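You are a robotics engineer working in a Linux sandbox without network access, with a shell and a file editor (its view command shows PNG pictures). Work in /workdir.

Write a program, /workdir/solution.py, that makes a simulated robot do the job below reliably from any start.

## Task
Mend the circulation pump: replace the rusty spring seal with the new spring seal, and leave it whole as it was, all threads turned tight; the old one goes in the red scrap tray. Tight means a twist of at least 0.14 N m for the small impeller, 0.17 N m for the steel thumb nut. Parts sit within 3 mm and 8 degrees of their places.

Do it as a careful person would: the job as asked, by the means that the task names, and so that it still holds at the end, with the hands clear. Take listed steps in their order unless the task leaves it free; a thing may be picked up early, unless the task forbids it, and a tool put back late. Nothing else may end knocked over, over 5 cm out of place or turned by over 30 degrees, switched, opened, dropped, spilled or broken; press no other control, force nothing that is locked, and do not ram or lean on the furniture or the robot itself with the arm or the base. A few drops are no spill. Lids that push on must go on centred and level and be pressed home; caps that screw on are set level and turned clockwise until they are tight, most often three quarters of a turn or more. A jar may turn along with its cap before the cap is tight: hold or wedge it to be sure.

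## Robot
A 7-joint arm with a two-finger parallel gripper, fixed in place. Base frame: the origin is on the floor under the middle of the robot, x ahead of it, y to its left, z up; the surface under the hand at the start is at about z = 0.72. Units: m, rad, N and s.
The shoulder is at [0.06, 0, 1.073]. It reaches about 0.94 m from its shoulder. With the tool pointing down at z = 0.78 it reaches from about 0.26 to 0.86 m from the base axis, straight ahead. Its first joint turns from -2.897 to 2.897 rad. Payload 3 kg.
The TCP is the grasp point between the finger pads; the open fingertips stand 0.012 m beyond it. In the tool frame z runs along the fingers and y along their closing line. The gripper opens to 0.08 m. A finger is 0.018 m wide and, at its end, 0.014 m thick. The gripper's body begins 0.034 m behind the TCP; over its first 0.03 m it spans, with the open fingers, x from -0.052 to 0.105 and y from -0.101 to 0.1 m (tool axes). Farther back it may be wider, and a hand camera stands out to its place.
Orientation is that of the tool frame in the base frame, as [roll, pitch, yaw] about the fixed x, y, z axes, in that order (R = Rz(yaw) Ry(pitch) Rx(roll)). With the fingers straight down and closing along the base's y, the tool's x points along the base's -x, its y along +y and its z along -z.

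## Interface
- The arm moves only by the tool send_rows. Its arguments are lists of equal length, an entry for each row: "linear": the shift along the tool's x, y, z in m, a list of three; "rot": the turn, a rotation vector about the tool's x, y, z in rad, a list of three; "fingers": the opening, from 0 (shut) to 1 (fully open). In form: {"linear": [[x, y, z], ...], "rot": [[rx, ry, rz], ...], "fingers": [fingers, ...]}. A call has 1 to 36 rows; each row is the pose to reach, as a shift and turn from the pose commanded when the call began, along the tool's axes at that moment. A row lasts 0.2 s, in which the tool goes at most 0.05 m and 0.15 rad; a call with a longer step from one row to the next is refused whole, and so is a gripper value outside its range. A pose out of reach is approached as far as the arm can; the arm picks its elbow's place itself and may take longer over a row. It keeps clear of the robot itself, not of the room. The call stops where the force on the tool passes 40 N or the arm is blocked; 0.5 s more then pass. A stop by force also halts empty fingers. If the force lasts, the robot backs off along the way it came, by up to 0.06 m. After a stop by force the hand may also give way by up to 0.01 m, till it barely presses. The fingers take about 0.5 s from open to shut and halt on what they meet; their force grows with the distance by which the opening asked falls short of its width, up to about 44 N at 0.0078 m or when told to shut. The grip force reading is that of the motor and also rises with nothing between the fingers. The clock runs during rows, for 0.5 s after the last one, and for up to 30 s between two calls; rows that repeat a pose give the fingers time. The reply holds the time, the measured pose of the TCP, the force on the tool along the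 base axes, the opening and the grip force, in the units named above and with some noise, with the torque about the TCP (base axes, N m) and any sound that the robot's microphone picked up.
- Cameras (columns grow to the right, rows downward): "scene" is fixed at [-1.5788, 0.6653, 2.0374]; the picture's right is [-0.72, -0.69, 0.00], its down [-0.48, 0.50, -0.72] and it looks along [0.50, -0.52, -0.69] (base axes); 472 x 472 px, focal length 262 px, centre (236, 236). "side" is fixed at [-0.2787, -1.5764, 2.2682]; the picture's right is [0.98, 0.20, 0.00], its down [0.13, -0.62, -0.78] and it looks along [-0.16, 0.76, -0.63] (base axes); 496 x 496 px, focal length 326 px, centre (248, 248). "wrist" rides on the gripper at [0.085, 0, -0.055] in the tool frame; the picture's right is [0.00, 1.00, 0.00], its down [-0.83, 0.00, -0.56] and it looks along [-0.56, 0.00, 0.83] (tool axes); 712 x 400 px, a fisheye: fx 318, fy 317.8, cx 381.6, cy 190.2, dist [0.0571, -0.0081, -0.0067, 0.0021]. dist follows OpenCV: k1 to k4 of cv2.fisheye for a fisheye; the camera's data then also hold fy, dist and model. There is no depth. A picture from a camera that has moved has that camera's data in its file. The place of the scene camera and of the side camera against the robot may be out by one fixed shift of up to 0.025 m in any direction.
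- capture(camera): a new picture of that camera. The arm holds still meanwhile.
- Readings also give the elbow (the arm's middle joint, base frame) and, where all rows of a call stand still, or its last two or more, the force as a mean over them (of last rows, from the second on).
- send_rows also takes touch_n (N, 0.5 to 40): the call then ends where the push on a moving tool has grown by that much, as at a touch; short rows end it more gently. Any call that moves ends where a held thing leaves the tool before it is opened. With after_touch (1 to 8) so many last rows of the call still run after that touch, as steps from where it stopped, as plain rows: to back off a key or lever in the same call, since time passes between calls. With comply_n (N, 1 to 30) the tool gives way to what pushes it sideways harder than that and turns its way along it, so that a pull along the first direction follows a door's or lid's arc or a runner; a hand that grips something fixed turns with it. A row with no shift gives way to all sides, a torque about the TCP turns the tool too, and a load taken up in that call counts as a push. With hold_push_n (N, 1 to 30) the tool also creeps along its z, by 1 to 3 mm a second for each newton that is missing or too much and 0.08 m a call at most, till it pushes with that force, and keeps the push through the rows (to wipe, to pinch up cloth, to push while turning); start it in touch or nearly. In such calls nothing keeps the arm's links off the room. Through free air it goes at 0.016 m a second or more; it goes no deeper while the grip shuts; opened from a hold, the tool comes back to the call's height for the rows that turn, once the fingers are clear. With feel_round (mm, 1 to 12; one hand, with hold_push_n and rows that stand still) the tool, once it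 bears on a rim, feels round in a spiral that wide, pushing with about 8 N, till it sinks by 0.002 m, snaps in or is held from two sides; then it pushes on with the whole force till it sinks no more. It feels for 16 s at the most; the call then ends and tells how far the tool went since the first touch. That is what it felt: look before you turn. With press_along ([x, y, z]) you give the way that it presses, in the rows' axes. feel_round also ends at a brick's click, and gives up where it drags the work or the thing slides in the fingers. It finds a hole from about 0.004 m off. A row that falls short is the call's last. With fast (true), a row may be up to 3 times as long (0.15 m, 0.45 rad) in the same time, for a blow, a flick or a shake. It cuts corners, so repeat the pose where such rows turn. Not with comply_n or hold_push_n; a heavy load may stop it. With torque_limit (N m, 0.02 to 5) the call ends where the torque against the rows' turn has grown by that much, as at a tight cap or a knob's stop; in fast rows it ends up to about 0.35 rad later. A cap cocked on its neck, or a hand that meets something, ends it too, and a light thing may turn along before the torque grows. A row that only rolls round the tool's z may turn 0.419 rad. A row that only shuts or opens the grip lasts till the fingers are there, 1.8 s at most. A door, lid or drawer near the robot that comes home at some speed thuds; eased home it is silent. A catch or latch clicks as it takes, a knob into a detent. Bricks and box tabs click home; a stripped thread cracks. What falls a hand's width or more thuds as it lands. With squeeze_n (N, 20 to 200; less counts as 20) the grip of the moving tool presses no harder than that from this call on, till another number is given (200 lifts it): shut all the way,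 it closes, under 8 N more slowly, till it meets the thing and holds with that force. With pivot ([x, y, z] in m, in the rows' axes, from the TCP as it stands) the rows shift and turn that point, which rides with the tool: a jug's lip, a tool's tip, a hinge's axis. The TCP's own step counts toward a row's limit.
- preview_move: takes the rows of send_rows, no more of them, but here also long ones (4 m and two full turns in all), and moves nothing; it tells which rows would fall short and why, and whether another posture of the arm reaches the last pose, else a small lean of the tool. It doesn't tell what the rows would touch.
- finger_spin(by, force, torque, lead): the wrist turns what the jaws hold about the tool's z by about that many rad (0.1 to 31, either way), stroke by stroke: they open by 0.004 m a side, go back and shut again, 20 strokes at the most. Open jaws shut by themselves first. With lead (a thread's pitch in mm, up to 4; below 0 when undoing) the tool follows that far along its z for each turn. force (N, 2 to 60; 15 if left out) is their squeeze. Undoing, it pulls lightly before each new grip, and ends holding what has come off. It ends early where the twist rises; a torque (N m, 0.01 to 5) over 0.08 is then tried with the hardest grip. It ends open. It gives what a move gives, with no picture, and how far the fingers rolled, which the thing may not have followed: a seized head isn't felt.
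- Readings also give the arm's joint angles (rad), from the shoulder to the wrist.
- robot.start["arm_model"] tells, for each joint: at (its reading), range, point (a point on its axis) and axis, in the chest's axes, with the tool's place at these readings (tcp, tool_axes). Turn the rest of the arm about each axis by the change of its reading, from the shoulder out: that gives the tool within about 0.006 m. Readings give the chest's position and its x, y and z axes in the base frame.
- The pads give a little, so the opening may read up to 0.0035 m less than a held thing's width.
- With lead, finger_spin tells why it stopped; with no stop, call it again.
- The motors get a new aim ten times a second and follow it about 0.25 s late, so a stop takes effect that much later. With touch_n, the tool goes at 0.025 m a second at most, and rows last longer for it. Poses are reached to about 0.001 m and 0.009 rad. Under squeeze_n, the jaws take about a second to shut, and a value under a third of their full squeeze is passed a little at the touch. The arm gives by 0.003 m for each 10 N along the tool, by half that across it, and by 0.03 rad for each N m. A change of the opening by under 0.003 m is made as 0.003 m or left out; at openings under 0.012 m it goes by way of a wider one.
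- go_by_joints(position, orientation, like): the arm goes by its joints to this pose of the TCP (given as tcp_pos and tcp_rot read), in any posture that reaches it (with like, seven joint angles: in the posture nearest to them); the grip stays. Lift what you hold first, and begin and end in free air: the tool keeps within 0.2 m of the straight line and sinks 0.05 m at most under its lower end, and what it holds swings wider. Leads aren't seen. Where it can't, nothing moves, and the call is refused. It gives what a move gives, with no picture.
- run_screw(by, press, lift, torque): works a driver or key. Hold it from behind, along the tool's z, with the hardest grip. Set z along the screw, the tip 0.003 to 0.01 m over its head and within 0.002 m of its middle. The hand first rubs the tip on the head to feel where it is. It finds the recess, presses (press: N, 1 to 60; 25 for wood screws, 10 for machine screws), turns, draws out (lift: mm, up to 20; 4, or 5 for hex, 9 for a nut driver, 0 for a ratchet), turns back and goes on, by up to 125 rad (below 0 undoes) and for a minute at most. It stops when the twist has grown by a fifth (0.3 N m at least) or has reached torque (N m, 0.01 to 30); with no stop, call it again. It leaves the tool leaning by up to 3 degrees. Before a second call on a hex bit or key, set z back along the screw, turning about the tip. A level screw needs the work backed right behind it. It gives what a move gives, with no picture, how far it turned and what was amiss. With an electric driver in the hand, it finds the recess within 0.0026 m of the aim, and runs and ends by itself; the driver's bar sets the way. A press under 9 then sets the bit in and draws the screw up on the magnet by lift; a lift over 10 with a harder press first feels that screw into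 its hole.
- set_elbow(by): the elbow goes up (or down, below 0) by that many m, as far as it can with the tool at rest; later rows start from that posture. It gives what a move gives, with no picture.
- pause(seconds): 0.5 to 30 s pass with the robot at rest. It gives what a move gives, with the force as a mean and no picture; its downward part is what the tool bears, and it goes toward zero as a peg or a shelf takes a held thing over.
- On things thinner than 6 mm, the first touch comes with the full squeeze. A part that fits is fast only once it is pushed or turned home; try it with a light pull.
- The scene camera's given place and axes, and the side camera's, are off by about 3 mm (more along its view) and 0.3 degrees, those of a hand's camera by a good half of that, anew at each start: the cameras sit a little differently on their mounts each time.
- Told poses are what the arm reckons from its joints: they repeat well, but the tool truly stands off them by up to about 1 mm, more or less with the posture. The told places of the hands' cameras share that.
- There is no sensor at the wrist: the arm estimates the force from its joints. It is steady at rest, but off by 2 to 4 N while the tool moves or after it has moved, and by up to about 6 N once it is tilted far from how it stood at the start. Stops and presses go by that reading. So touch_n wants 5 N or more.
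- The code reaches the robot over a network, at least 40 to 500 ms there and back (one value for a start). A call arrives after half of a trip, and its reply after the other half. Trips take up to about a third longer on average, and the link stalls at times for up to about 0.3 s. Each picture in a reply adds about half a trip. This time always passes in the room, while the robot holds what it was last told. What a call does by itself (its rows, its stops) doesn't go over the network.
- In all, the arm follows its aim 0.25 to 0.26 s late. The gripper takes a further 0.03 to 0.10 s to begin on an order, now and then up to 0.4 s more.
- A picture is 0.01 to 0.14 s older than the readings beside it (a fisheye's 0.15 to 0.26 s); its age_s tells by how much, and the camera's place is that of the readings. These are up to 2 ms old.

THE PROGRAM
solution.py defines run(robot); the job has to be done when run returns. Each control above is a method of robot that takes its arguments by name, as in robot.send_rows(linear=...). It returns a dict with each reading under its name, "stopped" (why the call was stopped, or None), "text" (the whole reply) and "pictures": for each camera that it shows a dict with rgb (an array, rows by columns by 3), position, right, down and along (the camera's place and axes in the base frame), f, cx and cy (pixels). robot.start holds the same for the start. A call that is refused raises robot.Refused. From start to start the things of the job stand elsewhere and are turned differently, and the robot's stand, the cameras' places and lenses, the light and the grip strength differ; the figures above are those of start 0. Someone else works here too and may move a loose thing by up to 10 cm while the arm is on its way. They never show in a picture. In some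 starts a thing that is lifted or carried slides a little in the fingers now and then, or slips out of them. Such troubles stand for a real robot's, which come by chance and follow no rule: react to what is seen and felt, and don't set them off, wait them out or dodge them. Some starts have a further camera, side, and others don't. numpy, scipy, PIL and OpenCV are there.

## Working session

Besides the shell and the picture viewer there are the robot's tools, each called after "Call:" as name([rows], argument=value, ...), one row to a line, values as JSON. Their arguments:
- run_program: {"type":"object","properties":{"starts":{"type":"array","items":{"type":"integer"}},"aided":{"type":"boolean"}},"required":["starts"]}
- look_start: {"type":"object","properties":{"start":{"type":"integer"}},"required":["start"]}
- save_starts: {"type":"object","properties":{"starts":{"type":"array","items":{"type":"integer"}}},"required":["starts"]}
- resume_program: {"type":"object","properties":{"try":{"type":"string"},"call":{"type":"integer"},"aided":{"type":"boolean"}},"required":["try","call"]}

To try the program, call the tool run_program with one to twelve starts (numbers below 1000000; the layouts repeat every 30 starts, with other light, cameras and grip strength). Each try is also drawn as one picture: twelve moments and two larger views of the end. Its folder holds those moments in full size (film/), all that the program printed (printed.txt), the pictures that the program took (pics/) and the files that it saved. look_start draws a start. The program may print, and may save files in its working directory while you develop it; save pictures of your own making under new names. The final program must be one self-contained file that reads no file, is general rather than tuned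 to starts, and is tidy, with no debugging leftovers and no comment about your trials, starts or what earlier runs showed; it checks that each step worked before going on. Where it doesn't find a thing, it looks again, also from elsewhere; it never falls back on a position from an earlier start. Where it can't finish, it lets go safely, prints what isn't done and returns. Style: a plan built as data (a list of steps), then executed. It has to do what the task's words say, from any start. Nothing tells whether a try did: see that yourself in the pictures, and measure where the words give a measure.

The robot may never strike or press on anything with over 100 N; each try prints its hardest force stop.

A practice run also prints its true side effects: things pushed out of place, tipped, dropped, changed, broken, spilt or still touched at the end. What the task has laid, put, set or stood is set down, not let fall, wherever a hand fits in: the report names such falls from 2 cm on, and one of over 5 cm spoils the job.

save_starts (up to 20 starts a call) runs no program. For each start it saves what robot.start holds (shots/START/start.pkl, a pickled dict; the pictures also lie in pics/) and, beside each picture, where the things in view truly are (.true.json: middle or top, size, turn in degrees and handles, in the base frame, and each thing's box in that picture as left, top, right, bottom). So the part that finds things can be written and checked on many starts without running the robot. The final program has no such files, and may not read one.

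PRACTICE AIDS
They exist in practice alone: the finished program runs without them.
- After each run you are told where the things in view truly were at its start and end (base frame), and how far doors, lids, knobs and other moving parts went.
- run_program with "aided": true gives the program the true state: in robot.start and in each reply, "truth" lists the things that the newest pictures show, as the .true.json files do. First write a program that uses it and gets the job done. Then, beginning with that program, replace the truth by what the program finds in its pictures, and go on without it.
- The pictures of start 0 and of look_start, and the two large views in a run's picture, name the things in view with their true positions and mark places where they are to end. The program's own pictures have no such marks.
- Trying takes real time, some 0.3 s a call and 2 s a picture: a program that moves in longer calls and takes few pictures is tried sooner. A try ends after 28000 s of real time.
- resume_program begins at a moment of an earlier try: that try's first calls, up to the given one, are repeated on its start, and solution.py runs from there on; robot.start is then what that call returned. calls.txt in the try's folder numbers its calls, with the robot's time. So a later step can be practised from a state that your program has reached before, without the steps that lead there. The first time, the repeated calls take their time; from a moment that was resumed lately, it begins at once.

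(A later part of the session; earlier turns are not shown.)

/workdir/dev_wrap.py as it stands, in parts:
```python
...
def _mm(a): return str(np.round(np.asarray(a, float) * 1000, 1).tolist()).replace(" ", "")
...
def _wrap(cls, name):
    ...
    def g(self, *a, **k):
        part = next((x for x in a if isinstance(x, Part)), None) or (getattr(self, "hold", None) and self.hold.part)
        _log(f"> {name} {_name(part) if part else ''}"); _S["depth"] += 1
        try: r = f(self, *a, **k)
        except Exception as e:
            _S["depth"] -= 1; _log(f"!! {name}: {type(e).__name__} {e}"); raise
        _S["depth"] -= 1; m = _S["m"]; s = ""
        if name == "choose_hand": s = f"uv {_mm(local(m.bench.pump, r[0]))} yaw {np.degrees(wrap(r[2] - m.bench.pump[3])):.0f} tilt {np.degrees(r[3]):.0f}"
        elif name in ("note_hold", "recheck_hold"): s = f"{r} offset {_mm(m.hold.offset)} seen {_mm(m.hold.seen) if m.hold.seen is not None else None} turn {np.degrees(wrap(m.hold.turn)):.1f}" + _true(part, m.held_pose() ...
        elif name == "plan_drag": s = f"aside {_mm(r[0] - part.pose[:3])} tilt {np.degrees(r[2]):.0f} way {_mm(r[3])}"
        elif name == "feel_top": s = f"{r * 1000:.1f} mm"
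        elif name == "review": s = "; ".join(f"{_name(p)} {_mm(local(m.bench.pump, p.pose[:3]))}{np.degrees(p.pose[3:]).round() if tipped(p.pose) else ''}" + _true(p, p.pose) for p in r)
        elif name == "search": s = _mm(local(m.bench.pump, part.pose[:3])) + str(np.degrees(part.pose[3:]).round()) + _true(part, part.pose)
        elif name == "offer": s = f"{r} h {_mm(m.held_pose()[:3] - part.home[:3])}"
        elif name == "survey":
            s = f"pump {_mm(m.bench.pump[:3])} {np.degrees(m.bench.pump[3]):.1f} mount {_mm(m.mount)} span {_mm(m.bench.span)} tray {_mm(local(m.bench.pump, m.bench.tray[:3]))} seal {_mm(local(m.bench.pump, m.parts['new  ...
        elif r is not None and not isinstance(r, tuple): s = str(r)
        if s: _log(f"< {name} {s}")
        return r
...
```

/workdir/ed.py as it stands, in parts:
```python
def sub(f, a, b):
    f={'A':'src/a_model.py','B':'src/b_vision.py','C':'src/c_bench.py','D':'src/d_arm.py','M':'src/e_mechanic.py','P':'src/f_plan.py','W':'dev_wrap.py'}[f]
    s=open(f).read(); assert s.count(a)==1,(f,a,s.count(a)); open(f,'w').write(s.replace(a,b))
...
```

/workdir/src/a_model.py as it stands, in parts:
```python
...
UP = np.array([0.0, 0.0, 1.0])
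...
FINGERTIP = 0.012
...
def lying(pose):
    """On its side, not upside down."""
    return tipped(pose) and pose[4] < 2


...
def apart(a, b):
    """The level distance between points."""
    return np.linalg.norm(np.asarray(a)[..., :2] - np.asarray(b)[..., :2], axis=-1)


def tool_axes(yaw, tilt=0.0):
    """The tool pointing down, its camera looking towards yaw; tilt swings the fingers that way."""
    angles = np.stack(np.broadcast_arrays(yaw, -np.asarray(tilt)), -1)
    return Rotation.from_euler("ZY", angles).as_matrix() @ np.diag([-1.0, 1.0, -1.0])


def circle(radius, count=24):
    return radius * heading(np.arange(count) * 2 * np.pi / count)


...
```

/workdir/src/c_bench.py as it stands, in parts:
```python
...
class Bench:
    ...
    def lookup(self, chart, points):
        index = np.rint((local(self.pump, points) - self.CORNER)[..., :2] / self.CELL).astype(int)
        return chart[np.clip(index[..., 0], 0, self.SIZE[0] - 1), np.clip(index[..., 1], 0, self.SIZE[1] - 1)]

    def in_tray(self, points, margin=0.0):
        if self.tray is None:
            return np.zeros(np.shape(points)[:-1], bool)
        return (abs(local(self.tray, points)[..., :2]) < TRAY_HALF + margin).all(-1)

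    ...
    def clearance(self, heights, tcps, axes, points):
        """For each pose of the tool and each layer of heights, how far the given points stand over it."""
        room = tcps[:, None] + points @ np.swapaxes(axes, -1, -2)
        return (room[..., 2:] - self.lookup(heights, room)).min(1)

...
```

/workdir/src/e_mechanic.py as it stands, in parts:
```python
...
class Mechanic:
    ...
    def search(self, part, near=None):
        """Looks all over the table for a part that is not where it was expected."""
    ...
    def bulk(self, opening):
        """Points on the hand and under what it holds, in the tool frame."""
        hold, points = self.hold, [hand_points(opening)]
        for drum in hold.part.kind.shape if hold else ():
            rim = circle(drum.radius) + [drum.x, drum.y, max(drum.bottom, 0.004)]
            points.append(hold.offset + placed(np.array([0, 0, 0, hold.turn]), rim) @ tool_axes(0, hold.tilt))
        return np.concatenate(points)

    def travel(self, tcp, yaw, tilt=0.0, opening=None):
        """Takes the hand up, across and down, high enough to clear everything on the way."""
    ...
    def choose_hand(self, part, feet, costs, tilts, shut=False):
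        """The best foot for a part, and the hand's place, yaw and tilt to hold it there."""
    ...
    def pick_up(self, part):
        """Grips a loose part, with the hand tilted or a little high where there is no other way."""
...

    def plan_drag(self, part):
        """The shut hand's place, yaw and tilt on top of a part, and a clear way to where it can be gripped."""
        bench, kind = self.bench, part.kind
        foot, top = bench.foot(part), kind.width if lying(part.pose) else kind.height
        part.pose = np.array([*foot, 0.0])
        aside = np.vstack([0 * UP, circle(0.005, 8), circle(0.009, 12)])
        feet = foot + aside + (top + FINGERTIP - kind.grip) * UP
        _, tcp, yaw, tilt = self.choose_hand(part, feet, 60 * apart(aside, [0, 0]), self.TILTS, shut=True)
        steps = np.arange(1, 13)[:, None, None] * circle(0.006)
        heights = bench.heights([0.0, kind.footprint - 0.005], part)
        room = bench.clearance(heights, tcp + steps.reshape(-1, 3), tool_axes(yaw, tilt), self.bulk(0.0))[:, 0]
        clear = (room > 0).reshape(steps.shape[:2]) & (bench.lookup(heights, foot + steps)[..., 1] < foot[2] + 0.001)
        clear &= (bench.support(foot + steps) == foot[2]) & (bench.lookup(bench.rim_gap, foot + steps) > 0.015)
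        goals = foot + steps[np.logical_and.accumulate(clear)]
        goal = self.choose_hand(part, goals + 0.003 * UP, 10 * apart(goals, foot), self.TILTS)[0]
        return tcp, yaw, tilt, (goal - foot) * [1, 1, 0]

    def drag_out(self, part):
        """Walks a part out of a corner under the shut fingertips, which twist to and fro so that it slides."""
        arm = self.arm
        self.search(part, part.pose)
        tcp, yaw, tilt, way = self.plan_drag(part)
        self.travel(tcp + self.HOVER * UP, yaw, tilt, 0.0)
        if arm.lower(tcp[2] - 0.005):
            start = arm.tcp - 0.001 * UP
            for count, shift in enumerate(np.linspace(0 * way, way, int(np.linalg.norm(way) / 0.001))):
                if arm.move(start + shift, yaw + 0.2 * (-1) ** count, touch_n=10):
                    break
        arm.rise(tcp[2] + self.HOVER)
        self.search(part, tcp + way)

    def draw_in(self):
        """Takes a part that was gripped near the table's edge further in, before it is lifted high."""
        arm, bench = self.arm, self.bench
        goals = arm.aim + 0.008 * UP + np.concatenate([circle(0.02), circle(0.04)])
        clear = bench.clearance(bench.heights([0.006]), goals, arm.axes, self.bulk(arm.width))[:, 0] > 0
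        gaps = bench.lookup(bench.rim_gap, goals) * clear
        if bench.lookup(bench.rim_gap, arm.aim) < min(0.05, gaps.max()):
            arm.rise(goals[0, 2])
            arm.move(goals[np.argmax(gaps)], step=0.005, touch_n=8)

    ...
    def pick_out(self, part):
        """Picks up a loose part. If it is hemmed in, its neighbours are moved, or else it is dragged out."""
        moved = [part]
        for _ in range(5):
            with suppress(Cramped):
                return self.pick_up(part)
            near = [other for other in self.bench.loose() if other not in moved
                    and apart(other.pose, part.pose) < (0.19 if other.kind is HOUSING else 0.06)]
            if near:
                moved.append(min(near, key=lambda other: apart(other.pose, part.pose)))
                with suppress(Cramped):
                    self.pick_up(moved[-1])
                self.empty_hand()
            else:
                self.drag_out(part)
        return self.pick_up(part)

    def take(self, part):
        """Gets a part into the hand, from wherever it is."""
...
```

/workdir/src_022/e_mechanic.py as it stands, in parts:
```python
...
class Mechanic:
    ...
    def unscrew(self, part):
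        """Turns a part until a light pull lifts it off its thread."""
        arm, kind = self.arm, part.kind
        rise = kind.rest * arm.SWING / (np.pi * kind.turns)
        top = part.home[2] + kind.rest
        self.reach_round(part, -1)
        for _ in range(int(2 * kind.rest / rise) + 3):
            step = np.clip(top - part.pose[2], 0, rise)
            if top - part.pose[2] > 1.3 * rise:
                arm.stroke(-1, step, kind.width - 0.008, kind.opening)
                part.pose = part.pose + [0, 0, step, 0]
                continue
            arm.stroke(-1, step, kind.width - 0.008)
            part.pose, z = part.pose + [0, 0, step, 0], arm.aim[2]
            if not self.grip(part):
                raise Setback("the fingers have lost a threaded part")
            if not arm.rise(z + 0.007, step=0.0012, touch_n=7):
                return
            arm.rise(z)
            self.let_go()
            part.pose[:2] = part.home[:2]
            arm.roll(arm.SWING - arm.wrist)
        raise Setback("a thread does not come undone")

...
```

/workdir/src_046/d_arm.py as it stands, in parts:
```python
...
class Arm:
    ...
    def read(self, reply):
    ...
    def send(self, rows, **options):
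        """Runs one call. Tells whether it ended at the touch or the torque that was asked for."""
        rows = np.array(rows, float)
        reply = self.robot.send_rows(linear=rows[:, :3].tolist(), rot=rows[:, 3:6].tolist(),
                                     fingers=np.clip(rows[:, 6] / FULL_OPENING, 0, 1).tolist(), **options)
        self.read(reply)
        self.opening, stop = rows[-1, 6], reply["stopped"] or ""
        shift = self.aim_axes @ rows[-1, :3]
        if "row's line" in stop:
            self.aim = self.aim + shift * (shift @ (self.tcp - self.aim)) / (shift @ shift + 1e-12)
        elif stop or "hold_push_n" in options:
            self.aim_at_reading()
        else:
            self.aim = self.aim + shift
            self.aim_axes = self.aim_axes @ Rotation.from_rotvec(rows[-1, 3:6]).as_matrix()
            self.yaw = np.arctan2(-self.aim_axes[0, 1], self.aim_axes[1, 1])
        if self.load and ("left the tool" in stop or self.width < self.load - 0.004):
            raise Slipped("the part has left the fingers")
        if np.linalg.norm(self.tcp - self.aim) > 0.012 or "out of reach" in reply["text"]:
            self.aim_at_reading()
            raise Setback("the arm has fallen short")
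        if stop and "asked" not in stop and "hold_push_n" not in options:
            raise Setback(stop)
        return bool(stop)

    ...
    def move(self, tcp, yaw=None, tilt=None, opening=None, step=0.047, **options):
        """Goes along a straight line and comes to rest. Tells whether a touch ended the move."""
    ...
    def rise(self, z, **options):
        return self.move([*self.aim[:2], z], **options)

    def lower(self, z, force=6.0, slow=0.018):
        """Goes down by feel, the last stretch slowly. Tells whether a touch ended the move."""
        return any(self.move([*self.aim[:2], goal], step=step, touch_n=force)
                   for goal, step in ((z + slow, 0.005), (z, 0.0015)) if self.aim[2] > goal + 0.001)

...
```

```bash
cd /workdir; for s in 44 50 33 57; do echo "=== $s"; cat runs/049_start$s/printed.txt | cut -c1-250; grep -n -E "====|plan_drag|STOP|REFUSED|drag_out" runs/049_start$s/log.txt | grep -v "asked" | cut -c1-240 | head -50; done
```

```text
=== 44
tray left nut [ 43. -28.   4.] [] got it 172 s; tray moved 4
jig left nut [-71. -45.  90.] [-80. -45.   0.] [] get left nut: stopped in row 3: the force on the tool passed its limit at 40 N (the readings are from after the stop); the commanded pose is now the measured one
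got it 79 s; tray moved 1
jig left nut [-43. -79.  90.] [-42. -84.   0.] [] got it 94 s; tray moved 2
jig left nut [-27. -84.  80.] [-25. -85.   0.] [] get left nut: stopped in row 2: the force on the tool passed its limit at 40 N (the readings are from after the stop); the commanded pose is now the measured one
got it 49 s; tray moved 2
jig left nut [-80.  37.  80.] [-75. -26.  12.] [90.] get left nut: there is no room for the hand
get left nut: there is no room for the hand
get left nut: there is no room for the hand
get left nut: there is no room for the hand
get left nut: there is no room for the hand
get left nut: there is no room for the hand
16:  14   22.3   . 14r d[-0.0,-0.0,18.0] rz0.00 f0 {'touch_n': 6.0} -> [172.2,532.1,866.2] w0.0 g26 F[0, -1, 0] Tz0.04 J7 2.23 STOP stopped in row 6: the force on the tool changed by as much as was aske
19:  15   23.3 ==== mid new seal
51:  30   52.5   . 14r d[-4.4,-0.0,17.5] rz0.00 f15 {'touch_n': 6.0} -> [348.2,514.2,736.4] w21.8 g34 F[1, -1, 0] Tz0.22 J7 1.31 STOP stopped in row 13: the force on the tool changed by as much as was ask
95:  51   84.6   . 14r d[0.0,0.0,18.0] rz-0.00 f15 {'touch_n': 6.0} -> [58.3,488.4,743.8] w22.1 g33 F[2, 0, 0] Tz0.02 J7 1.39 STOP stopped in row 9: the force on the tool changed by as much as was aske
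101:  54   86.8 ==== dump left nut
127:  78  149.8     . 7r d[0.0,0.0,-7.0] rz0.00 f17 {'touch_n': 7} -> [172.5,531.1,863.3] w23.7 g34 F[0, -1, -2] Tz-0.02 J7 -2.02 STOP stopped in row 4: the force on the tool changed by as much as was aske
154:  97  182.8 ==== get left nut
190: 112  219.5     . 14r d[0.0,0.0,18.0] rz-0.00 f15 {'touch_n': 6.0} -> [347.0,501.7,736.9] w21.6 g34 F[1, -1, 0] Tz0.10 J7 0.09 STOP stopped in row 12: the force on the tool changed by as much as was ask
200: 115  221.8   > drag_out left nut
207: 118  226.5     > plan_drag left nut
212: 118  226.5     < plan_drag aside [3.5,-3.5,25.0] tilt 0 way [33.9,-33.9,0.0]
215: 121  249.4     . 14r d[-0.0,0.0,18.0] rz0.00 f0 {'touch_n': 6.0} -> [25.8,524.2,749.4] w0.0 g26 F[1, -1, 0] Tz0.14 J7 -0.03 STOP stopped in row 12: the force on the tool changed by as much as was ask
288: 180  354.3 ==== jig left nut
291: 180  354.3 > plan_drag left nut
296: 180  354.3 < plan_drag aside [0.0,-9.0,26.5] tilt 28 way [38.2,-38.2,0.0]
312: 189  373.3 ==== get left nut
326: 195  397.2     . 7r d[3.8,-0.0,7.1] rz-0.00 f35 {'touch_n': 6.0} -> [265.3,482.0,740.9] w34.7 g0 F[-1, -1, 0] Tz-0.11 J7 0.12 STOP stopped in row 5: the force on the tool changed by as much as was aske
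335: 200  406.7     . 7r d[3.8,0.0,7.1] rz-0.00 f35 {'touch_n': 6.0} -> [264.6,481.7,740.7] w34.9 g0 F[0, 0, 0] Tz-0.11 J7 0.13 STOP stopped in row 5: the force on the tool changed by as much as was aske
344: 205  416.1     . 7r d[3.8,0.0,7.1] rz0.00 f35 {'touch_n': 6.0} -> [264.6,482.1,741.0] w34.7 g0 F[0, -1, 1] Tz-0.06 J7 0.14 STOP stopped in row 5: the force on the tool changed by as much as was aske
369: 218  440.2     . 7r d[3.8,-0.0,7.1] rz-0.00 f35 {'touch_n': 6.0} -> [262.4,486.6,746.2] w34.7 g0 F[0, -1, 1] Tz-0.08 J7 -0.12 STOP stopped in row 4: the force on the tool changed by as much as was aske
378: 223  449.5     . 7r d[3.8,-0.0,7.1] rz0.00 f35 {'touch_n': 6.0} -> [262.0,486.5,746.3] w34.9 g0 F[0, -1, 0] Tz-0.21 J7 -0.11 STOP stopped in row 3: the force on the tool changed by as much as was aske
387: 228  458.6     . 7r d[3.8,-0.0,7.1] rz0.00 f35 {'touch_n': 6.0} -> [262.4,486.4,746.4] w34.9 g0 F[1, -1, 0] Tz0.04 J7 -0.10 STOP stopped in row 3: the force on the tool changed by as much as was aske
395: 230  459.9   > drag_out left nut
403: 233  467.1     > plan_drag left nut
408: 233  467.1     < plan_drag aside [0.0,-9.0,26.5] tilt 28 way [21.0,-36.4,0.0]
412: 237  491.6     . 14r d[8.5,0.0,15.9] rz-0.00 f0 {'touch_n': 6.0} -> [266.1,475.4,753.7] w0.0 g26 F[0, -1, 0] Tz-0.01 J7 -0.66 STOP stopped in row 8: the force on the tool changed by as much as was aske
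414: 239  494.2     . 13r d[0.7,0.7,-0.4] rz0.35 f0 {'touch_n': 10} -> [268.0,473.6,750.8] w0.0 g27 F[0, -2, -1] Tz-0.12 J7 -0.59 STOP stopped in row 4: the force on the tool changed by as much as was aske
415: 240  495.3     . 3r d[-25.4,-0.0,-47.7] rz-0.00 f0  -> [262.5,474.6,775.8] w0.0 g0 F[0, 1, -1] Tz-0.06 J7 -0.58 STOP stopped in row 3: the force on the tool passed its limit at 40 N (the 
416: 240  495.3   !! drag_out: Setback stopped in row 3: the force on the tool passed its limit at 40 N (the readings are from after the stop); the commanded pose is now the measured one
457: 260  540.2     . 7r d[-6.3,0.0,4.9] rz-0.00 f35 {'touch_n': 6.0} -> [262.8,481.0,738.4] w34.9 g0 F[1, -1, 0] Tz-0.15 J7 -1.28 STOP stopped in row 7: the force on the tool changed by as much as was aske
476: 270  560.1   . 13r d[-14.2,-0.0,11.1] rz0.00 f17 {'touch_n': 6.0} -> [47.2,598.0,738.1] w23.9 g33 F[-2, -3, 2] Tz0.46 J7 0.41 STOP stopped in row 11: the force on the tool changed by as much as was ask
500: 280  574.0 ==== jig left nut
503: 280  574.0 > plan_drag left nut
508: 280  574.0 < plan_drag aside [9.0,0.0,26.5] tilt 28 way [17.4,-4.7,0.0]
524: 289  593.7 ==== get left nut
561: 304  633.1     . 13r d[0.0,-0.0,18.0] rz0.00 f15 {'touch_n': 6.0} -> [348.3,621.9,736.8] w22.1 g34 F[0, -1, 1] Tz0.19 J7 -0.68 STOP stopped in row 11: the force on the tool changed by as much as was ask
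595: 322  667.9   . 13r d[-14.2,-0.0,11.1] rz0.00 f5 {'touch_n': 6.0} -> [59.6,596.9,734.3] w23.7 g34 F[-2, -2, 2] Tz0.49 J7 0.45 STOP stopped in row 13: the force on the tool changed by as much as was ask
621: 334  687.9 ==== jig left nut
624: 334  687.9 > plan_drag left nut
627: 334  687.9 !! plan_drag: Cramped there is no room for the hand
632: 334  687.9 > plan_drag left nut
635: 334  687.9 !! plan_drag: Cramped there is no room for the hand
638: 334  687.9 > plan_drag left nut
643: 334  687.9 < plan_drag aside [5.0,0.0,26.5] tilt 28 way [48.0,0.0,0.0]
660: 344  713.6 ==== get left nut
708: 366  781.7   > drag_out left nut
716: 369  790.4     > plan_drag left nut
721: 369  790.4     < plan_drag aside [5.0,0.0,26.5] tilt 28 way [46.4,-12.4,0.0]
725: 373  816.2     . 13r d[8.5,-0.0,15.9] rz-0.00 f0 {'touch_n': 6.0} -> [310.0,539.4,748.0] w0.0 g27 F[1, 1, 0] Tz0.05 J7 -0.69 STOP stopped in row 11: the force on the tool changed by as much as was ask
727: 375  818.9     . 13r d[0.9,0.2,-0.5] rz0.35 f0 {'touch_n': 10} -> [312.2,538.8,746.7] w0.0 g26 F[0, -2, -1] Tz-0.01 J7 -0.68 STOP stopped in row 4: the force on the tool changed by as much as was aske
=== 50
tray left nut [ 36. -25.   4.] [] got it 157 s; tray moved 2
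jig left nut [ 69. -40.  80.] [ 80. -32.  12.] [90.] get left nut: stopped in row 3: the force on the tool passed its limit at 54 N (the readings are from after the stop); the commanded pose is now the measured one
get left nut: the arm has fallen short
get left nut: there is no room for the hand
get left nut: there is no room for the hand
get left nut: there is no room for the hand
get left nut: there is no room for the hand
16:  14   23.1   . 14r d[0.0,0.0,18.0] rz-0.00 f0 {'touch_n': 6.0} -> [568.0,325.5,866.2] w0.0 g31 F[0, -1, 2] Tz0.06 J7 1.91 STOP stopped in row 7: the force on the tool changed by as much as was aske
19:  15   24.2 ==== mid new seal
51:  30   51.9   . 13r d[0.0,0.0,18.0] rz-0.00 f15 {'touch_n': 6.0} -> [544.4,459.1,741.1] w21.9 g40 F[-1, -1, 0] Tz0.14 J7 2.09 STOP stopped in row 12: the force on the tool changed by as much as was ask
57:  33   54.2 ==== dump left nut
83:  57  119.6     . 7r d[-0.0,0.0,-7.0] rz0.00 f17 {'touch_n': 7} -> [568.4,325.1,862.8] w23.8 g40 F[0, -1, 0] Tz-0.04 J7 -2.06 STOP stopped in row 4: the force on the tool changed by as much as was aske
109:  75  152.9 ==== get left nut
146:  90  191.0     . 13r d[-0.0,0.0,18.0] rz0.00 f15 {'touch_n': 6.0} -> [458.8,408.9,736.9] w22.1 g40 F[0, -2, 0] Tz0.14 J7 0.99 STOP stopped in row 12: the force on the tool changed by as much as was ask
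156:  93  193.4   > drag_out left nut
164:  96  198.9     > plan_drag left nut
169:  96  198.9     < plan_drag aside [-5.0,0.0,25.0] tilt 0 way [-25.5,-25.5,0.0]
173: 100  221.7     . 13r d[-0.0,-0.0,18.0] rz0.00 f0 {'touch_n': 6.0} -> [579.5,479.5,748.8] w0.0 g32 F[-1, -1, 1] Tz0.15 J7 0.52 STOP stopped in row 12: the force on the tool changed by as much as was ask
235: 147  309.8 ==== jig left nut
238: 147  309.8 > plan_drag left nut
243: 147  309.8 < plan_drag aside [5.0,0.0,26.5] tilt 28 way [36.0,62.4,0.0]
283: 170  420.6 ==== get left nut
289: 170  420.6   > drag_out left nut
318: 184  516.2     > plan_drag left nut
323: 184  516.2     < plan_drag aside [3.5,-3.5,26.5] tilt 28 way [48.0,0.0,0.0]
327: 188  541.5     . 13r d[8.5,-0.0,15.9] rz-0.00 f0 {'touch_n': 6.0} -> [705.0,336.2,756.0] w0.0 g32 F[1, -1, 1] Tz0.25 J7 -1.45 STOP stopped in row 6: the force on the tool changed by as much as was aske
329: 190  544.3     . 13r d[0.9,-0.3,-0.5] rz0.35 f0 {'touch_n': 10} -> [704.1,335.5,754.6] w0.0 g32 F[4, 1, 0] Tz-0.14 J7 -1.58 STOP stopped in row 3: the force on the tool changed by as much as was aske
330: 191  545.6     . 3r d[-24.3,0.0,-45.7] rz-0.00 f0  -> [702.1,327.6,784.9] w0.0 g0 F[7, -3, 3] Tz0.26 J7 -1.54 STOP stopped in row 3: the force on the tool passed its limit at 54 N (the 
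331: 191  545.6   !! drag_out: Setback stopped in row 3: the force on the tool passed its limit at 54 N (the readings are from after the stop); the commanded pose is now the measured one
338: 191  545.6   > drag_out left nut
364: 204  624.3     > plan_drag left nut
369: 204  624.3     < plan_drag aside [7.8,-4.5,25.2] tilt 14 way [42.0,0.0,0.0]
373: 208  649.3     . 14r d[4.4,0.0,17.5] rz0.00 f0 {'touch_n': 6.0} -> [722.7,342.8,745.0] w0.0 g0 F[1, -1, 1] Tz0.06 J7 -1.60 STOP stopped in row 14: the force on the tool changed by as much as was ask
387: 221  671.3   !! drag_out: Setback the arm has fallen short
394: 221  671.3   > drag_out left nut
420: 234  750.2     > plan_drag left nut
423: 234  750.2     !! plan_drag: Cramped there is no room for the hand
424: 234  750.2   !! drag_out: Cramped there is no room for the hand
431: 234  750.2   > drag_out left nut
438: 236  766.2     > plan_drag left nut
441: 236  766.2     !! plan_drag: Cramped there is no room for the hand
442: 236  766.2   !! drag_out: Cramped there is no room for the hand
449: 236  766.2   > drag_out left nut
456: 238  780.7     > plan_drag left nut
459: 238  780.7     !! plan_drag: Cramped there is no room for the hand
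460: 238  780.7   !! drag_out: Cramped there is no room for the hand
467: 238  780.7   > drag_out left nut
474: 240  794.6     > plan_drag left nut
477: 240  794.6     !! plan_drag: Cramped there is no room for the hand
478: 240  794.6   !! drag_out: Cramped there is no room for the hand
=== 33
tray left nut [-36.  29.   4.] [] got it 161 s; tray moved 1
jig left nut [-34. -78.  90.] [ -36. -152.    0.] [] got it 26 s; tray moved 0
jig left nut [ 71. -51.  80.] [ 82. -49.   0.] [] get left nut: the arm has fallen short
get left nut: the arm has fallen short
get left nut: there is no room for the hand
get left nut: row 1 steps farther than a row can; nothing moved
get left nut: there is no room for the hand
get left nut: there is no room for the hand
16:  14   24.2   . 14r d[-0.0,0.0,18.0] rz0.00 f0 {'touch_n': 6.0} -> [533.1,430.5,866.4] w0.0 g30 F[1, 0, 2] Tz0.15 J7 2.02 STOP stopped in row 8: the force on the tool changed by as much as was aske
19:  15   25.9 ==== mid new seal
56:  32   61.2   . 14r d[0.0,-0.0,18.0] rz0.00 f15 {'touch_n': 6.0} -> [316.7,677.4,743.1] w22.0 g40 F[1, 1, -1] Tz0.15 J7 -0.74 STOP stopped in row 10: the force on the tool changed by as much as was ask
62:  35   63.7 ==== dump left nut
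89:  60  134.5     . 7r d[-0.0,-0.0,-7.0] rz-0.00 f17 {'touch_n': 7} -> [533.8,430.8,863.5] w23.8 g40 F[0, 0, 0] Tz0.08 J7 -2.05 STOP stopped in row 4: the force on the tool changed by as much as was aske
115:  78  168.0 ==== get left nut
151:  93  206.6     . 13r d[-0.0,-0.0,18.0] rz-0.00 f15 {'touch_n': 6.0} -> [457.3,480.4,737.1] w22.0 g39 F[1, 1, 1] Tz0.05 J7 1.26 STOP stopped in row 12: the force on the tool changed by as much as was ask
161:  96  209.1   > drag_out left nut
169:  99  214.4     > plan_drag left nut
174:  99  214.4     < plan_drag aside [3.5,3.5,25.0] tilt 0 way [0.0,36.0,0.0]
177: 102  236.3     . 14r d[-0.0,-0.0,18.0] rz-0.00 f0 {'touch_n': 6.0} -> [301.2,639.5,749.4] w0.0 g31 F[1, 0, 0] Tz0.06 J7 1.65 STOP stopped in row 14: the force on the tool changed by as much as was ask
244: 150  329.4 ==== jig left nut
249: 150  329.4 > plan_drag left nut
254: 150  329.4 < plan_drag aside [4.5,-7.8,26.5] tilt 28 way [38.2,-38.2,0.0]
270: 159  354.0 ==== get left nut
290: 167  379.8 ==== jig left nut
293: 167  379.8 > plan_drag left nut
298: 167  379.8 !! plan_drag: Cramped there is no room for the hand
301: 167  379.8 > plan_drag left nut
306: 167  379.8 < plan_drag aside [4.5,-7.8,26.5] tilt 28 way [34.8,-9.3,0.0]
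340: 186  474.4 ==== get left nut
346: 186  474.4   > drag_out left nut
353: 188  489.2     > plan_drag left nut
358: 188  489.2     < plan_drag aside [4.5,-7.8,25.2] tilt 14 way [29.0,-7.8,0.0]
362: 192  512.9     . 14r d[4.4,-0.0,17.5] rz0.00 f0 {'touch_n': 6.0} -> [690.4,435.8,753.1] w0.0 g31 F[1, -1, 0] Tz0.00 J7 -1.29 STOP stopped in row 6: the force on the tool changed by as much as was aske
372: 201  528.6   !! drag_out: Setback the arm has fallen short
379: 201  528.6   > drag_out left nut
405: 214  607.6     > plan_drag left nut
410: 214  607.6     < plan_drag aside [4.5,-7.8,25.2] tilt 14 way [26.0,-15.0,0.0]
414: 218  631.8     . 14r d[4.4,-0.0,17.5] rz0.00 f0 {'touch_n': 6.0} -> [688.9,438.1,749.3] w0.0 g31 F[0, 0, 2] Tz0.07 J7 -1.29 STOP stopped in row 11: the force on the tool changed by as much as was ask
434: 237  667.0   !! drag_out: Setback the arm has fallen short
441: 237  667.0   > drag_out left nut
471: 252  759.2     > plan_drag left nut
476: 252  759.2     < plan_drag aside [4.5,-7.8,37.0] tilt 14 way [25.5,-25.5,0.0]
493: 260  792.8   > drag_out left nut
522: 274  890.9     > plan_drag left nut
527: 274  890.9     < plan_drag aside [7.8,-4.5,36.8] tilt 7 way [25.5,-25.5,0.0]
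544: 282  923.6   > drag_out left nut
573: 296 1017.4     > plan_drag left nut
578: 296 1017.4     < plan_drag aside [7.8,-4.5,36.8] tilt 7 way [25.5,-25.5,0.0]
595: 304 1050.8   > drag_out left nut
624: 318 1139.6     > plan_drag left nut
629: 318 1139.6     < plan_drag aside [4.5,-7.8,37.0] tilt 14 way [25.5,-25.5,0.0]
646: 326 1171.2   > drag_out left nut
675: 340 1259.5     > plan_drag left nut
680: 340 1259.5     < plan_drag aside [4.5,-7.8,37.0] tilt 14 way [25.5,-25.5,0.0]
703: 348 1290.7   > drag_out left nut
728: 360 1371.4     > plan_drag left nut
733: 360 1371.4     < plan_drag aside [4.5,-7.8,25.2] tilt 14 way [31.2,-18.0,0.0]
737: 364 1393.5     . 14r d[4.4,-0.0,17.5] rz-0.00 f0 {'touch_n': 6.0} -> [684.8,443.8,745.4] w0.0 g31 F[1, -2, 1] Tz-0.13 J7 -1.32 STOP stopped in row 13: the force on the tool changed by as much as was ask
=== 57
tray left nut [-42. -26.   4.] [] got it 188 s; tray moved 4
jig left nut [-75.  31. 120.] [204. -52.  12.] [90.] get left nut: there is no room for the hand
get left nut: there is no room for the hand
get left nut: there is no room for the hand
get left nut: there is no room for the hand
get left nut: there is no room for the hand
get left nut: there is no room for the hand
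16:  14   28.2   . 14r d[0.0,0.0,18.0] rz0.00 f0 {'touch_n': 6.0} -> [604.4,359.7,866.3] w0.0 g28 F[1, 0, 1] Tz0.12 J7 2.02 STOP stopped in row 8: the force on the tool changed by as much as was aske
19:  15   29.6 ==== mid new seal
51:  30   62.0   . 14r d[-0.0,0.0,18.0] rz-0.00 f15 {'touch_n': 6.0} -> [504.0,499.4,740.5] w21.9 g36 F[0, 0, 0] Tz0.13 J7 1.96 STOP stopped in row 13: the force on the tool changed by as much as was ask
57:  33   65.0 ==== dump left nut
81:  55  134.4     . 7r d[-0.0,0.0,-7.0] rz0.00 f17 {'touch_n': 7} -> [603.9,360.0,863.0] w23.8 g33 F[0, 0, -1] Tz0.23 J7 -2.04 STOP stopped in row 4: the force on the tool changed by as much as was aske
108:  74  173.6 ==== get left nut
145:  89  218.3     . 13r d[0.0,0.0,18.0] rz0.00 f15 {'touch_n': 6.0} -> [570.9,452.5,736.8] w21.9 g37 F[0, 0, 2] Tz0.09 J7 1.83 STOP stopped in row 12: the force on the tool changed by as much as was ask
155:  92  221.3   > drag_out left nut
163:  95  229.1     > plan_drag left nut
168:  95  229.1     < plan_drag aside [0.0,5.0,25.0] tilt 0 way [0.0,42.0,0.0]
171:  98  251.0     . 13r d[-0.0,0.0,18.0] rz-0.00 f0 {'touch_n': 6.0} -> [512.0,454.5,749.3] w0.0 g29 F[0, 0, 0] Tz0.08 J7 0.67 STOP stopped in row 12: the force on the tool changed by as much as was ask
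237: 149  361.7 ==== jig left nut
244: 149  361.7 > plan_drag left nut
249: 149  361.7 < plan_drag aside [-3.5,3.5,26.7] tilt -52 way [-54.0,0.0,0.0]
286: 169  473.2 ==== get left nut
292: 169  473.2   > drag_out left nut
321: 183  574.5     > plan_drag left nut
324: 183  574.5     !! plan_drag: Cramped there is no room for the hand
325: 183  574.5   !! drag_out: Cramped there is no room for the hand
332: 183  574.5   > drag_out left nut
361: 197  674.0     > plan_drag left nut
364: 197  674.0     !! plan_drag: Cramped there is no room for the hand
365: 197  674.0   !! drag_out: Cramped there is no room for the hand
372: 197  674.0   > drag_out left nut
401: 211  776.8     > plan_drag left nut
404: 211  776.8     !! plan_drag: Cramped there is no room for the hand
405: 211  776.8   !! drag_out: Cramped there is no room for the hand
412: 211  776.8   > drag_out left nut
441: 225  877.4     > plan_drag left nut
444: 225  877.4     !! plan_drag: Cramped there is no room for the hand
445: 225  877.4   !! drag_out: Cramped there is no room for the hand
452: 225  877.4   > drag_out left nut
481: 239  970.1     > plan_drag left nut
484: 239  970.1     !! plan_drag: Cramped there is no room for the hand
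485: 239  970.1   !! drag_out: Cramped there is no room for the hand
492: 239  970.1   > drag_out left nut
521: 253 1063.3     > plan_drag left nut
524: 253 1063.3     !! plan_drag: Cramped there is no room for the hand
525: 253 1063.3   !! drag_out: Cramped there is no room for the hand
```

```bash
cd /workdir; grep -n -B12 -A6 "REFUSED" runs/049_start33/log.txt | cut -c1-250; echo; sed -n 360,374p runs/049_start33/log.txt | cut -c1-260; echo; sed -n 410,417p runs/049_start44/log.txt | cut -c1-260
```

```text
730- 360 1371.4       < choose_hand uv [83.1,-50.0,9.5] yaw 104 tilt 14
731- 360 1371.4       > choose_hand left nut
732- 360 1371.4       < choose_hand uv [94.7,-76.1,3.0] yaw 149 tilt 0
733- 360 1371.4     < plan_drag aside [4.5,-7.8,25.2] tilt 14 way [31.2,-18.0,0.0]
734- 361 1385.8     . 8r d[-69.5,-52.7,68.9] rz-0.53 f0  -> [684.5,443.8,854.2] w0.0 g31 F[1, -1, 0] Tz-0.05 J7 -1.30
735- 362 1387.2     . 3r d[11.6,-0.1,47.0] rz-0.00 f0  -> [684.3,444.1,805.7] w0.0 g31 F[2, -2, 1] Tz-0.15 J7 -1.31
736- 363 1390.1     . 11r d[11.4,0.0,45.6] rz-0.00 f0 {'touch_n': 6.0} -> [684.6,444.1,758.2] w0.0 g31 F[1, -1, 1] Tz-0.04 J7 -1.32
737- 364 1393.5     . 14r d[4.4,-0.0,17.5] rz-0.00 f0 {'touch_n': 6.0} -> [684.8,443.8,745.4] w0.0 g31 F[1, -2, 1] Tz-0.13 J7 -1.32 STOP stopped in row 13: the force on the tool changed by as much as was ask
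738- 365 1395.3     . 3r d[0.8,0.1,0.8] rz-0.19 f0 {'touch_n': 10} -> [685.3,443.5,745.9] w0.0 g32 F[2, -2, 2] Tz-0.05 J7 -1.49 STOP stopped in row 3: the force on the tool changed by as much as was aske
739- 366 1396.7     . 3r d[-14.6,0.0,-58.5] rz-0.00 f0  -> [685.1,443.9,806.3] w0.0 g31 F[1, -1, 2] Tz-0.08 J7 -1.48
740- 366 1396.7     > search left nut
741- 367 1398.1       . 3r d[-11.6,-0.1,-46.9] rz0.06 f0  -> [685.4,443.8,854.3] w0.0 g31 F[1, -2, 1] Tz-0.08 J7 -1.42
742: 368 1398.1       !! REFUSED send_rows row 1 steps farther than a row can; nothing moved
743- 368 1398.1     !! search: Refused row 1 steps farther than a row can; nothing moved
744- 368 1398.1   !! drag_out: Refused row 1 steps farther than a row can; nothing moved
745- 368 1398.1 !! pick_out: Refused row 1 steps farther than a row can; nothing moved
746- 368 1398.1 > pick_out left nut
747- 368 1398.1   > pick_up left nut
748- 368 1398.1     > choose_hand left nut

 190  507.8     . 4r d[22.1,0.2,88.5] rz0.00 f0  -> [689.4,436.3,806.1] w0.0 g31 F[3, -1, 1] Tz-0.05 J7 -1.27
 191  510.9     . 11r d[11.4,0.0,45.8] rz0.00 f0 {'touch_n': 6.0} -> [689.6,435.6,758.5] w0.0 g31 F[2, 0, 1] Tz0.06 J7 -1.29
 192  512.9     . 14r d[4.4,-0.0,17.5] rz0.00 f0 {'touch_n': 6.0} -> [690.4,435.8,753.1] w0.0 g31 F[1, -1, 0] Tz0.00 J7 -1.29 STOP stopped in row 6: the force on the tool changed by as much as was aske
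 193  514.2     . 3r d[0.8,-0.1,0.8] rz-0.19 f0 {'touch_n': 10} -> [689.9,435.8,752.1] w0.0 g31 F[1, 0, 0] Tz-0.03 J7 -1.47
 194  516.0     . 5r d[1.0,-0.1,-0.3] rz0.39 f0 {'touch_n': 10} -> [691.1,435.3,752.3] w0.0 g30 F[2, 0, 1] Tz0.05 J7 -1.11
 195  517.8     . 5r d[0.9,-0.5,-0.2] rz-0.39 f0 {'touch_n': 10} -> [692.2,435.1,752.3] w0.0 g31 F[2, -1, 1] Tz-0.02 J7 -1.48
 196  519.5     . 5r d[1.0,-0.1,-0.3] rz0.39 f0 {'touch_n': 10} -> [693.4,435.3,752.3] w0.0 g31 F[1, -2, 2] Tz0.03 J7 -1.12
 197  521.4     . 5r d[0.9,-0.5,-0.2] rz-0.39 f0 {'touch_n': 10} -> [692.5,433.5,752.3] w0.0 g31 F[1, -1, 1] Tz-0.02 J7 -1.49
 198  523.2     . 5r d[1.0,-0.1,-0.3] rz0.39 f0 {'touch_n': 10} -> [695.3,434.2,751.8] w0.0 g31 F[1, -1, 0] Tz-0.08 J7 -1.14
 199  525.1     . 5r d[0.9,-0.5,-0.2] rz-0.39 f0 {'touch_n': 10} -> [694.6,433.0,752.1] w0.0 g31 F[2, -1, 1] Tz-0.07 J7 -1.49
 200  526.9     . 5r d[1.0,-0.1,-0.3] rz0.39 f0 {'touch_n': 10} -> [697.3,434.0,752.8] w0.0 g32 F[2, 0, 0] Tz-0.06 J7 -1.14
 201  528.6     . 5r d[0.9,-0.5,-0.2] rz-0.39 f0 {'touch_n': 10} -> [696.5,432.7,752.7] w0.0 g31 F[2, -1, 1] Tz-0.04 J7 -1.45 ['out of reach, approached as far as the arm can: row 4 (row 4: the arm is stretched; short by 0.002 m and 0.052 rad)']
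 201  528.6   !! drag_out: Setback the arm has fallen short
 201  528.6 !! pick_out: Setback the arm has fallen short
 201  528.6 > pick_out left nut

 235  486.7     . 4r d[34.6,0.1,65.0] rz-0.00 f0  -> [265.9,475.4,806.8] w0.0 g27 F[1, 0, 0] Tz-0.04 J7 -0.65
 236  489.5     . 11r d[22.1,0.0,41.5] rz-0.00 f0 {'touch_n': 6.0} -> [266.0,475.6,759.5] w0.0 g26 F[-1, -1, 1] Tz0.07 J7 -0.65
 237  491.6     . 14r d[8.5,0.0,15.9] rz-0.00 f0 {'touch_n': 6.0} -> [266.1,475.4,753.7] w0.0 g26 F[0, -1, 0] Tz-0.01 J7 -0.66 STOP stopped in row 8: the force on the tool changed by as much as was aske
 238  492.8     . 3r d[1.0,0.2,0.6] rz-0.18 f0 {'touch_n': 10} -> [266.3,475.6,752.3] w0.0 g27 F[-1, 0, 0] Tz-0.14 J7 -0.81
 239  494.2     . 13r d[0.7,0.7,-0.4] rz0.35 f0 {'touch_n': 10} -> [268.0,473.6,750.8] w0.0 g27 F[0, -2, -1] Tz-0.12 J7 -0.59 STOP stopped in row 4: the force on the tool changed by as much as was aske
 240  495.3     . 3r d[-25.4,-0.0,-47.7] rz-0.00 f0  -> [262.5,474.6,775.8] w0.0 g0 F[0, 1, -1] Tz-0.06 J7 -0.58 STOP stopped in row 3: the force on the tool passed its limit at 40 N (the 
 240  495.3   !! drag_out: Setback stopped in row 3: the force on the tool passed its limit at 40 N (the readings are from after the stop); the commanded pose is now the measured one
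 240  495.3 !! pick_out: Setback stopped in row 3: the force on the tool passed its limit at 40 N (the readings are from after the stop); the commanded pose is now the measured one
```

```bash
cd /workdir; cp -r src src_049; python3 - <<'EOF'
import re
def sub(path, old, new):
    s = open(path).read(); assert s.count(old) == 1, (path, old, s.count(old)); open(path, "w").write(s.replace(old, new))

sub("src/d_arm.py", '''        if "row's line" in stop:
''', '''        if "row's line" in stop and np.linalg.norm(rows[-1, 3:6]) < 0.1:
''')

s = open("src/e_mechanic.py").read()
a, b = s.index("    def plan_drag("), s.index("    def draw_in(")
s = s[:a] + '''    def plan_drag(self, part):
        """The shut hand's place and yaw on top of a part, and a clear way to where it can be gripped."""
        bench, kind = self.bench, part.kind
        foot, top = bench.foot(part), kind.width if lying(part.pose) else kind.height
        part.pose = np.array([*foot, 0.0])
        aside = np.vstack([0 * UP, circle(0.005, 8), circle(0.009, 12)])
        feet = foot + aside + (top + FINGERTIP - kind.grip) * UP
        _, tcp, yaw, _ = self.choose_hand(part, feet, 60 * apart(aside, [0, 0]), [0.0], shut=True)
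        steps = np.arange(1, 13)[:, None, None] * circle(0.006)
        heights = bench.heights([0.0, kind.footprint - 0.005], part)
        room = bench.clearance(heights, tcp + steps.reshape(-1, 3), tool_axes(yaw), self.bulk(0.0))[:, 0]
        clear = (room > 0).reshape(steps.shape[:2]) & (bench.lookup(heights, foot + steps)[..., 1] < foot[2] + 0.001)
        goals = foot + steps[np.logical_and.accumulate(clear & bench.in_tray(foot + steps))]
        goal = self.choose_hand(part, goals + 0.003 * UP, 10 * apart(goals, foot), self.TILTS)[0]
        return tcp, yaw, (goal - foot) * [1, 1, 0]

    def drag_out(self, part):
        """Walks a part out of a corner of the tray under the shut fingertips, which twist so that it slides."""
        arm = self.arm
        tcp, yaw, way = self.plan_drag(part)
        self.travel(tcp + self.HOVER * UP, yaw, 0.0, 0.0)
        if arm.lower(tcp[2] - 0.005):
            start = arm.tcp - 0.001 * UP
            for count, shift in enumerate(np.linspace(0 * way, way, int(np.linalg.norm(way) / 0.001))):
                if arm.move(start + shift, yaw + 0.2 * (-1) ** count, touch_n=10):
                    break
        arm.rise(tcp[2] + self.HOVER)
        self.search(part, tcp + way)

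''' + s[b:]
open("src/e_mechanic.py", "w").write(s)

sub("src/e_mechanic.py", '''            else:
                self.drag_out(part)
        return self.pick_up(part)
''', '''                continue
            self.search(part, part.pose)
            if not self.bench.in_tray(self.bench.foot(part)):
                break
            self.drag_out(part)
        return self.pick_up(part)
''')
sub("dev_wrap.py", '''tilt {np.degrees(r[2]):.0f} way {_mm(r[3])}"''', '''way {_mm(r[2])}"''')
EOF
cat ex18.py; grep -h -o "stopped in row [0-9]*: the [a-z]* .*" -r runs/049_start44/calls.txt runs/036_start128/calls.txt 2>/dev/null | sed 's/row [0-9]*:/row N:/' | sort | uniq -c | sort -rn | head -5; head -5 runs/049_start44/calls.txt
```

```text
def _ex(m):
    m.survey(); rng = np.random.default_rng(int(m.bench.pump[0] * 1e7) % 100000); b = m.bench; arm = m.arm
    def mid(m, part): m.take_straight(part); m.set_down(m.tray_spots)
    def dump(m, part):
        m.take_straight(part); m.search_tray(); k = part.kind
        at = rng.choice([-1, 1], 2) * (TRAY_HALF - 0.005 - k.footprint - rng.uniform(0, 0.008, 2))
        yaw = b.tray[3] + rng.uniform(-3, 3); foot = placed(b.tray, [*at, 0.0295])
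        _, tcp, yaw, tilt = m.choose_hand(part, [foot + 0.004 * UP], [0.0], [0.0])
        m.travel(tcp + 0.03 * UP, yaw, tilt); arm.lower(tcp[2] - 0.003); m.let_go(); arm.rise(tcp[2] + 0.06); m.search(part, foot)
        print("dumped", _name(part), np.round(local(b.tray, part.pose[:3]) * 1000), np.degrees(part.pose[4:]).round(), end=" ")
    def get(m, part):
        t, tray = _S["t"], b.tray.copy(); m.take_straight(part); print("got it", round(_S["t"] - t), "s; tray moved", round(apart(tray, b.tray) * 1000))
    seal, nut = m.parts["new seal"], m.parts["left nut"]
    for skill, name in [(mid, "new seal"), *[(dump, "left nut"), (get, "left nut")] * 4]:
        _log(f"==== {skill.__name__} {name}")
        if not m.perform(Step(skill, name)): return
    m.put_aside()
EXPERIMENT = _ex
1 0.1 s capture
2 3.6 s send_rows
3 3.7 s capture
4 6.0 s send_rows
5 6.1 s capture
```

```bash
cd /workdir; grep -r -h -o "stopped in row [0-9]*: the t[a-z]* .*" runs/*/printed.txt runs/*/log.txt 2>/dev/null | sed 's/row [0-9]*:/row N:/' | sort | uniq -c | sort -rn | head -8 | cut -c1-400; grep -r -h "row's line" runs/*/*.txt | sed 's/.*stopped in row [0-9]*:/row N:/' | sort | uniq -c | sort -rn | head -8 | cut -c1-400; grep -n -A8 "> resists" runs/046_start3*/log.txt | head -40 | cut -c1-230
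```

```text
    345 stopped in row N: the torque grew by the amount asked; the commanded p
     18 stopped in row N: the torque grew by the amount asked; the commanded 
      2 stopped in row N: the torque grew by the amount asked; the commanded pose is now the measured one
      1 stopped in row N: the torque grew by the amount asked; the commanded pose is now the measured one [0.0, -0.02, 0.09] [([0.565, 0.187, 0.85], [0.843, 0.856], 22.0, 0)]
      1 stopped in row N: the torque grew by the amount asked; the commanded pose is now the measured one [-0.02, -0.17, 0.01] []
    134 row N: the force on the tool changed by as much as was asked; the commanded pose now lies on the row's line, as far along as the tool got
runs/046_start35/log.txt:464: 303  669.0   > resists impeller
runs/046_start35/log.txt-465- 304  670.2     . 1r d[0.0,0.0,0.0] rz0.00 f40  -> [625.7,244.2,840.7] w39.6 g0 F[0, -2, 1] Tz0.03 J7 0.31
runs/046_start35/log.txt-466- 305  671.1     . 1r d[0.0,0.0,0.0] rz0.10 f40  -> [625.7,244.3,840.6] w39.6 g0 F[1, -1, 1] Tz-0.01 J7 0.41
runs/046_start35/log.txt-467- 306  672.3     . 1r d[0.0,0.0,0.0] rz0.00 f0  -> [625.7,244.2,840.7] w28.9 g45 F[1, -1, 1] Tz0.02 J7 0.40
runs/046_start35/log.txt-468- 307  673.3     . 11r d[0.0,0.0,0.0] rz0.30 f0 {'torque_limit': 0.17} -> [625.8,244.2,840.6] w28.9 g44 F[0, 0, 3] Tz-0.03 J7 0.41 STOP stopped in row 2: the torque grew by the amount asked; the command
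runs/046_start35/log.txt-469- 307  673.3   < resists True
runs/046_start35/log.txt:470: 307  673.3   > resists impeller
runs/046_start35/log.txt-471- 308  674.3     . 1r d[0.0,0.0,0.0] rz0.00 f40  -> [625.7,244.2,840.6] w39.9 g0 F[-1, -1, 2] Tz0.04 J7 0.40
runs/046_start35/log.txt-472- 309  675.2     . 1r d[0.0,0.0,0.0] rz0.10 f40  -> [625.8,243.7,840.5] w39.9 g0 F[0, -1, 1] Tz0.06 J7 0.50
runs/046_start35/log.txt-473- 310  676.6     . 1r d[0.0,0.0,0.0] rz0.00 f0  -> [625.7,243.9,840.6] w29.1 g44 F[-1, -1, 1] Tz0.03 J7 0.50
runs/046_start35/log.txt-474- 311  677.7     . 11r d[0.0,0.0,0.0] rz0.30 f0 {'torque_limit': 0.17} -> [625.7,243.9,840.6] w29.1 g44 F[0, 0, 2] Tz-0.03 J7 0.50 STOP stopped in row 2: the torque grew by the amount asked; the command
runs/046_start35/log.txt-475- 311  677.7   < resists True
runs/046_start35/log.txt-476- 312  680.3   . 9r d[0.0,0.0,0.0] rz-2.95 f40  -> [626.3,243.4,840.4] w39.9 g0 F[0, -1, 4] Tz0.11 J7 -2.16
runs/046_start35/log.txt-477- 312  680.3 ==== 18 put on wear ring
runs/046_start35/log.txt-478- 312  680.3 > put_on wear ring
--
runs/046_start35/log.txt:784: 506 1134.6   > resists left nut
runs/046_start35/log.txt-785- 507 1135.6     . 1r d[0.0,0.0,0.0] rz0.00 f35  -> [568.7,254.1,856.1] w34.8 g0 F[1, 1, 2] Tz0.13 J7 0.35
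runs/046_start35/log.txt-786- 508 1136.5     . 1r d[0.0,0.0,0.0] rz0.10 f35  -> [568.7,254.1,855.9] w34.8 g0 F[-2, -2, 1] Tz0.12 J7 0.45
runs/046_start35/log.txt-787- 509 1137.7     . 1r d[0.0,0.0,0.0] rz0.00 f0  -> [568.7,254.2,856.0] w23.8 g44 F[-2, -2, 1] Tz0.18 J7 0.45
runs/046_start35/log.txt-788- 510 1138.9     . 11r d[0.0,0.0,0.0] rz0.30 f0 {'torque_limit': 0.2} -> [568.7,254.2,856.0] w23.8 g44 F[0, 0, 1] Tz-0.18 J7 0.47 STOP stopped in row 3: the torque grew by the amount asked; the commande
runs/046_start35/log.txt-789- 510 1138.9   < resists True
runs/046_start35/log.txt:790: 510 1138.9   > resists left nut
runs/046_start35/log.txt-791- 511 1139.9     . 1r d[0.0,0.0,0.0] rz0.00 f35  -> [568.7,254.1,856.0] w34.8 g0 F[1, -2, 2] Tz0.11 J7 0.46
runs/046_start35/log.txt-792- 512 1140.8     . 1r d[0.0,0.0,0.0] rz0.10 f35  -> [568.7,254.1,855.8] w34.8 g0 F[0, -1, 1] Tz0.15 J7 0.56
runs/046_start35/log.txt-793- 513 1142.0     . 1r d[0.0,0.0,0.0] rz0.00 f0  -> [568.7,254.1,855.8] w23.6 g44 F[0, 0, 1] Tz0.02 J7 0.56
runs/046_start35/log.txt-794- 514 1143.3     . 11r d[0.0,0.0,0.0] rz0.30 f0 {'torque_limit': 0.2} -> [568.7,254.1,855.8] w23.5 g44 F[0, 1, 0] Tz-0.05 J7 0.59 STOP stopped in row 3: the torque grew by the amount asked; the commande
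runs/046_start35/log.txt-795- 514 1143.3   < resists True
runs/046_start35/log.txt-796- 515 1146.1   . 9r d[0.0,0.0,0.0] rz-3.04 f35  -> [568.4,254.5,856.0] w34.5 g0 F[0, -1, 2] Tz0.12 J7 -2.17
runs/046_start35/log.txt-797- 515 1146.1 ==== 24 tighten right nut
runs/046_start35/log.txt-798- 515 1146.1 > tighten right nut
--
runs/046_start35/log.txt:806: 522 1160.2   > resists right nut
runs/046_start35/log.txt-807- 523 1161.4     . 1r d[0.0,0.0,0.0] rz0.00 f35  -> [635.2,187.2,856.9] w34.8 g0 F[0, 1, 2] Tz0.16 J7 0.26
runs/046_start35/log.txt-808- 524 1162.3     . 1r d[0.0,0.0,0.0] rz0.10 f35  -> [635.3,187.1,857.4] w34.8 g0 F[-1, 0, 2] Tz0.12 J7 0.34
runs/046_start35/log.txt-809- 525 1163.5     . 1r d[0.0,0.0,0.0] rz0.00 f0  -> [636.0,187.1,856.9] w23.8 g44 F[2, -2, 3] Tz0.09 J7 0.35
runs/046_start35/log.txt-810- 526 1165.2     . 11r d[0.0,0.0,0.0] rz0.30 f0 {'torque_limit': 0.2} -> [636.2,187.3,856.9] w23.6 g44 F[-1, 0, 2] Tz0.03 J7 0.41 STOP stopped in row 3: the torque grew by the amount asked; the commande
runs/046_start35/log.txt-811- 526 1165.2   < resists True
runs/046_start35/log.txt:812: 526 1165.2   > resists right nut
runs/046_start35/log.txt-813- 527 1166.3     . 1r d[0.0,0.0,0.0] rz0.00 f35  -> [636.2,187.3,856.9] w34.7 g0 F[-1, 1, 2] Tz0.08 J7 0.41
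```

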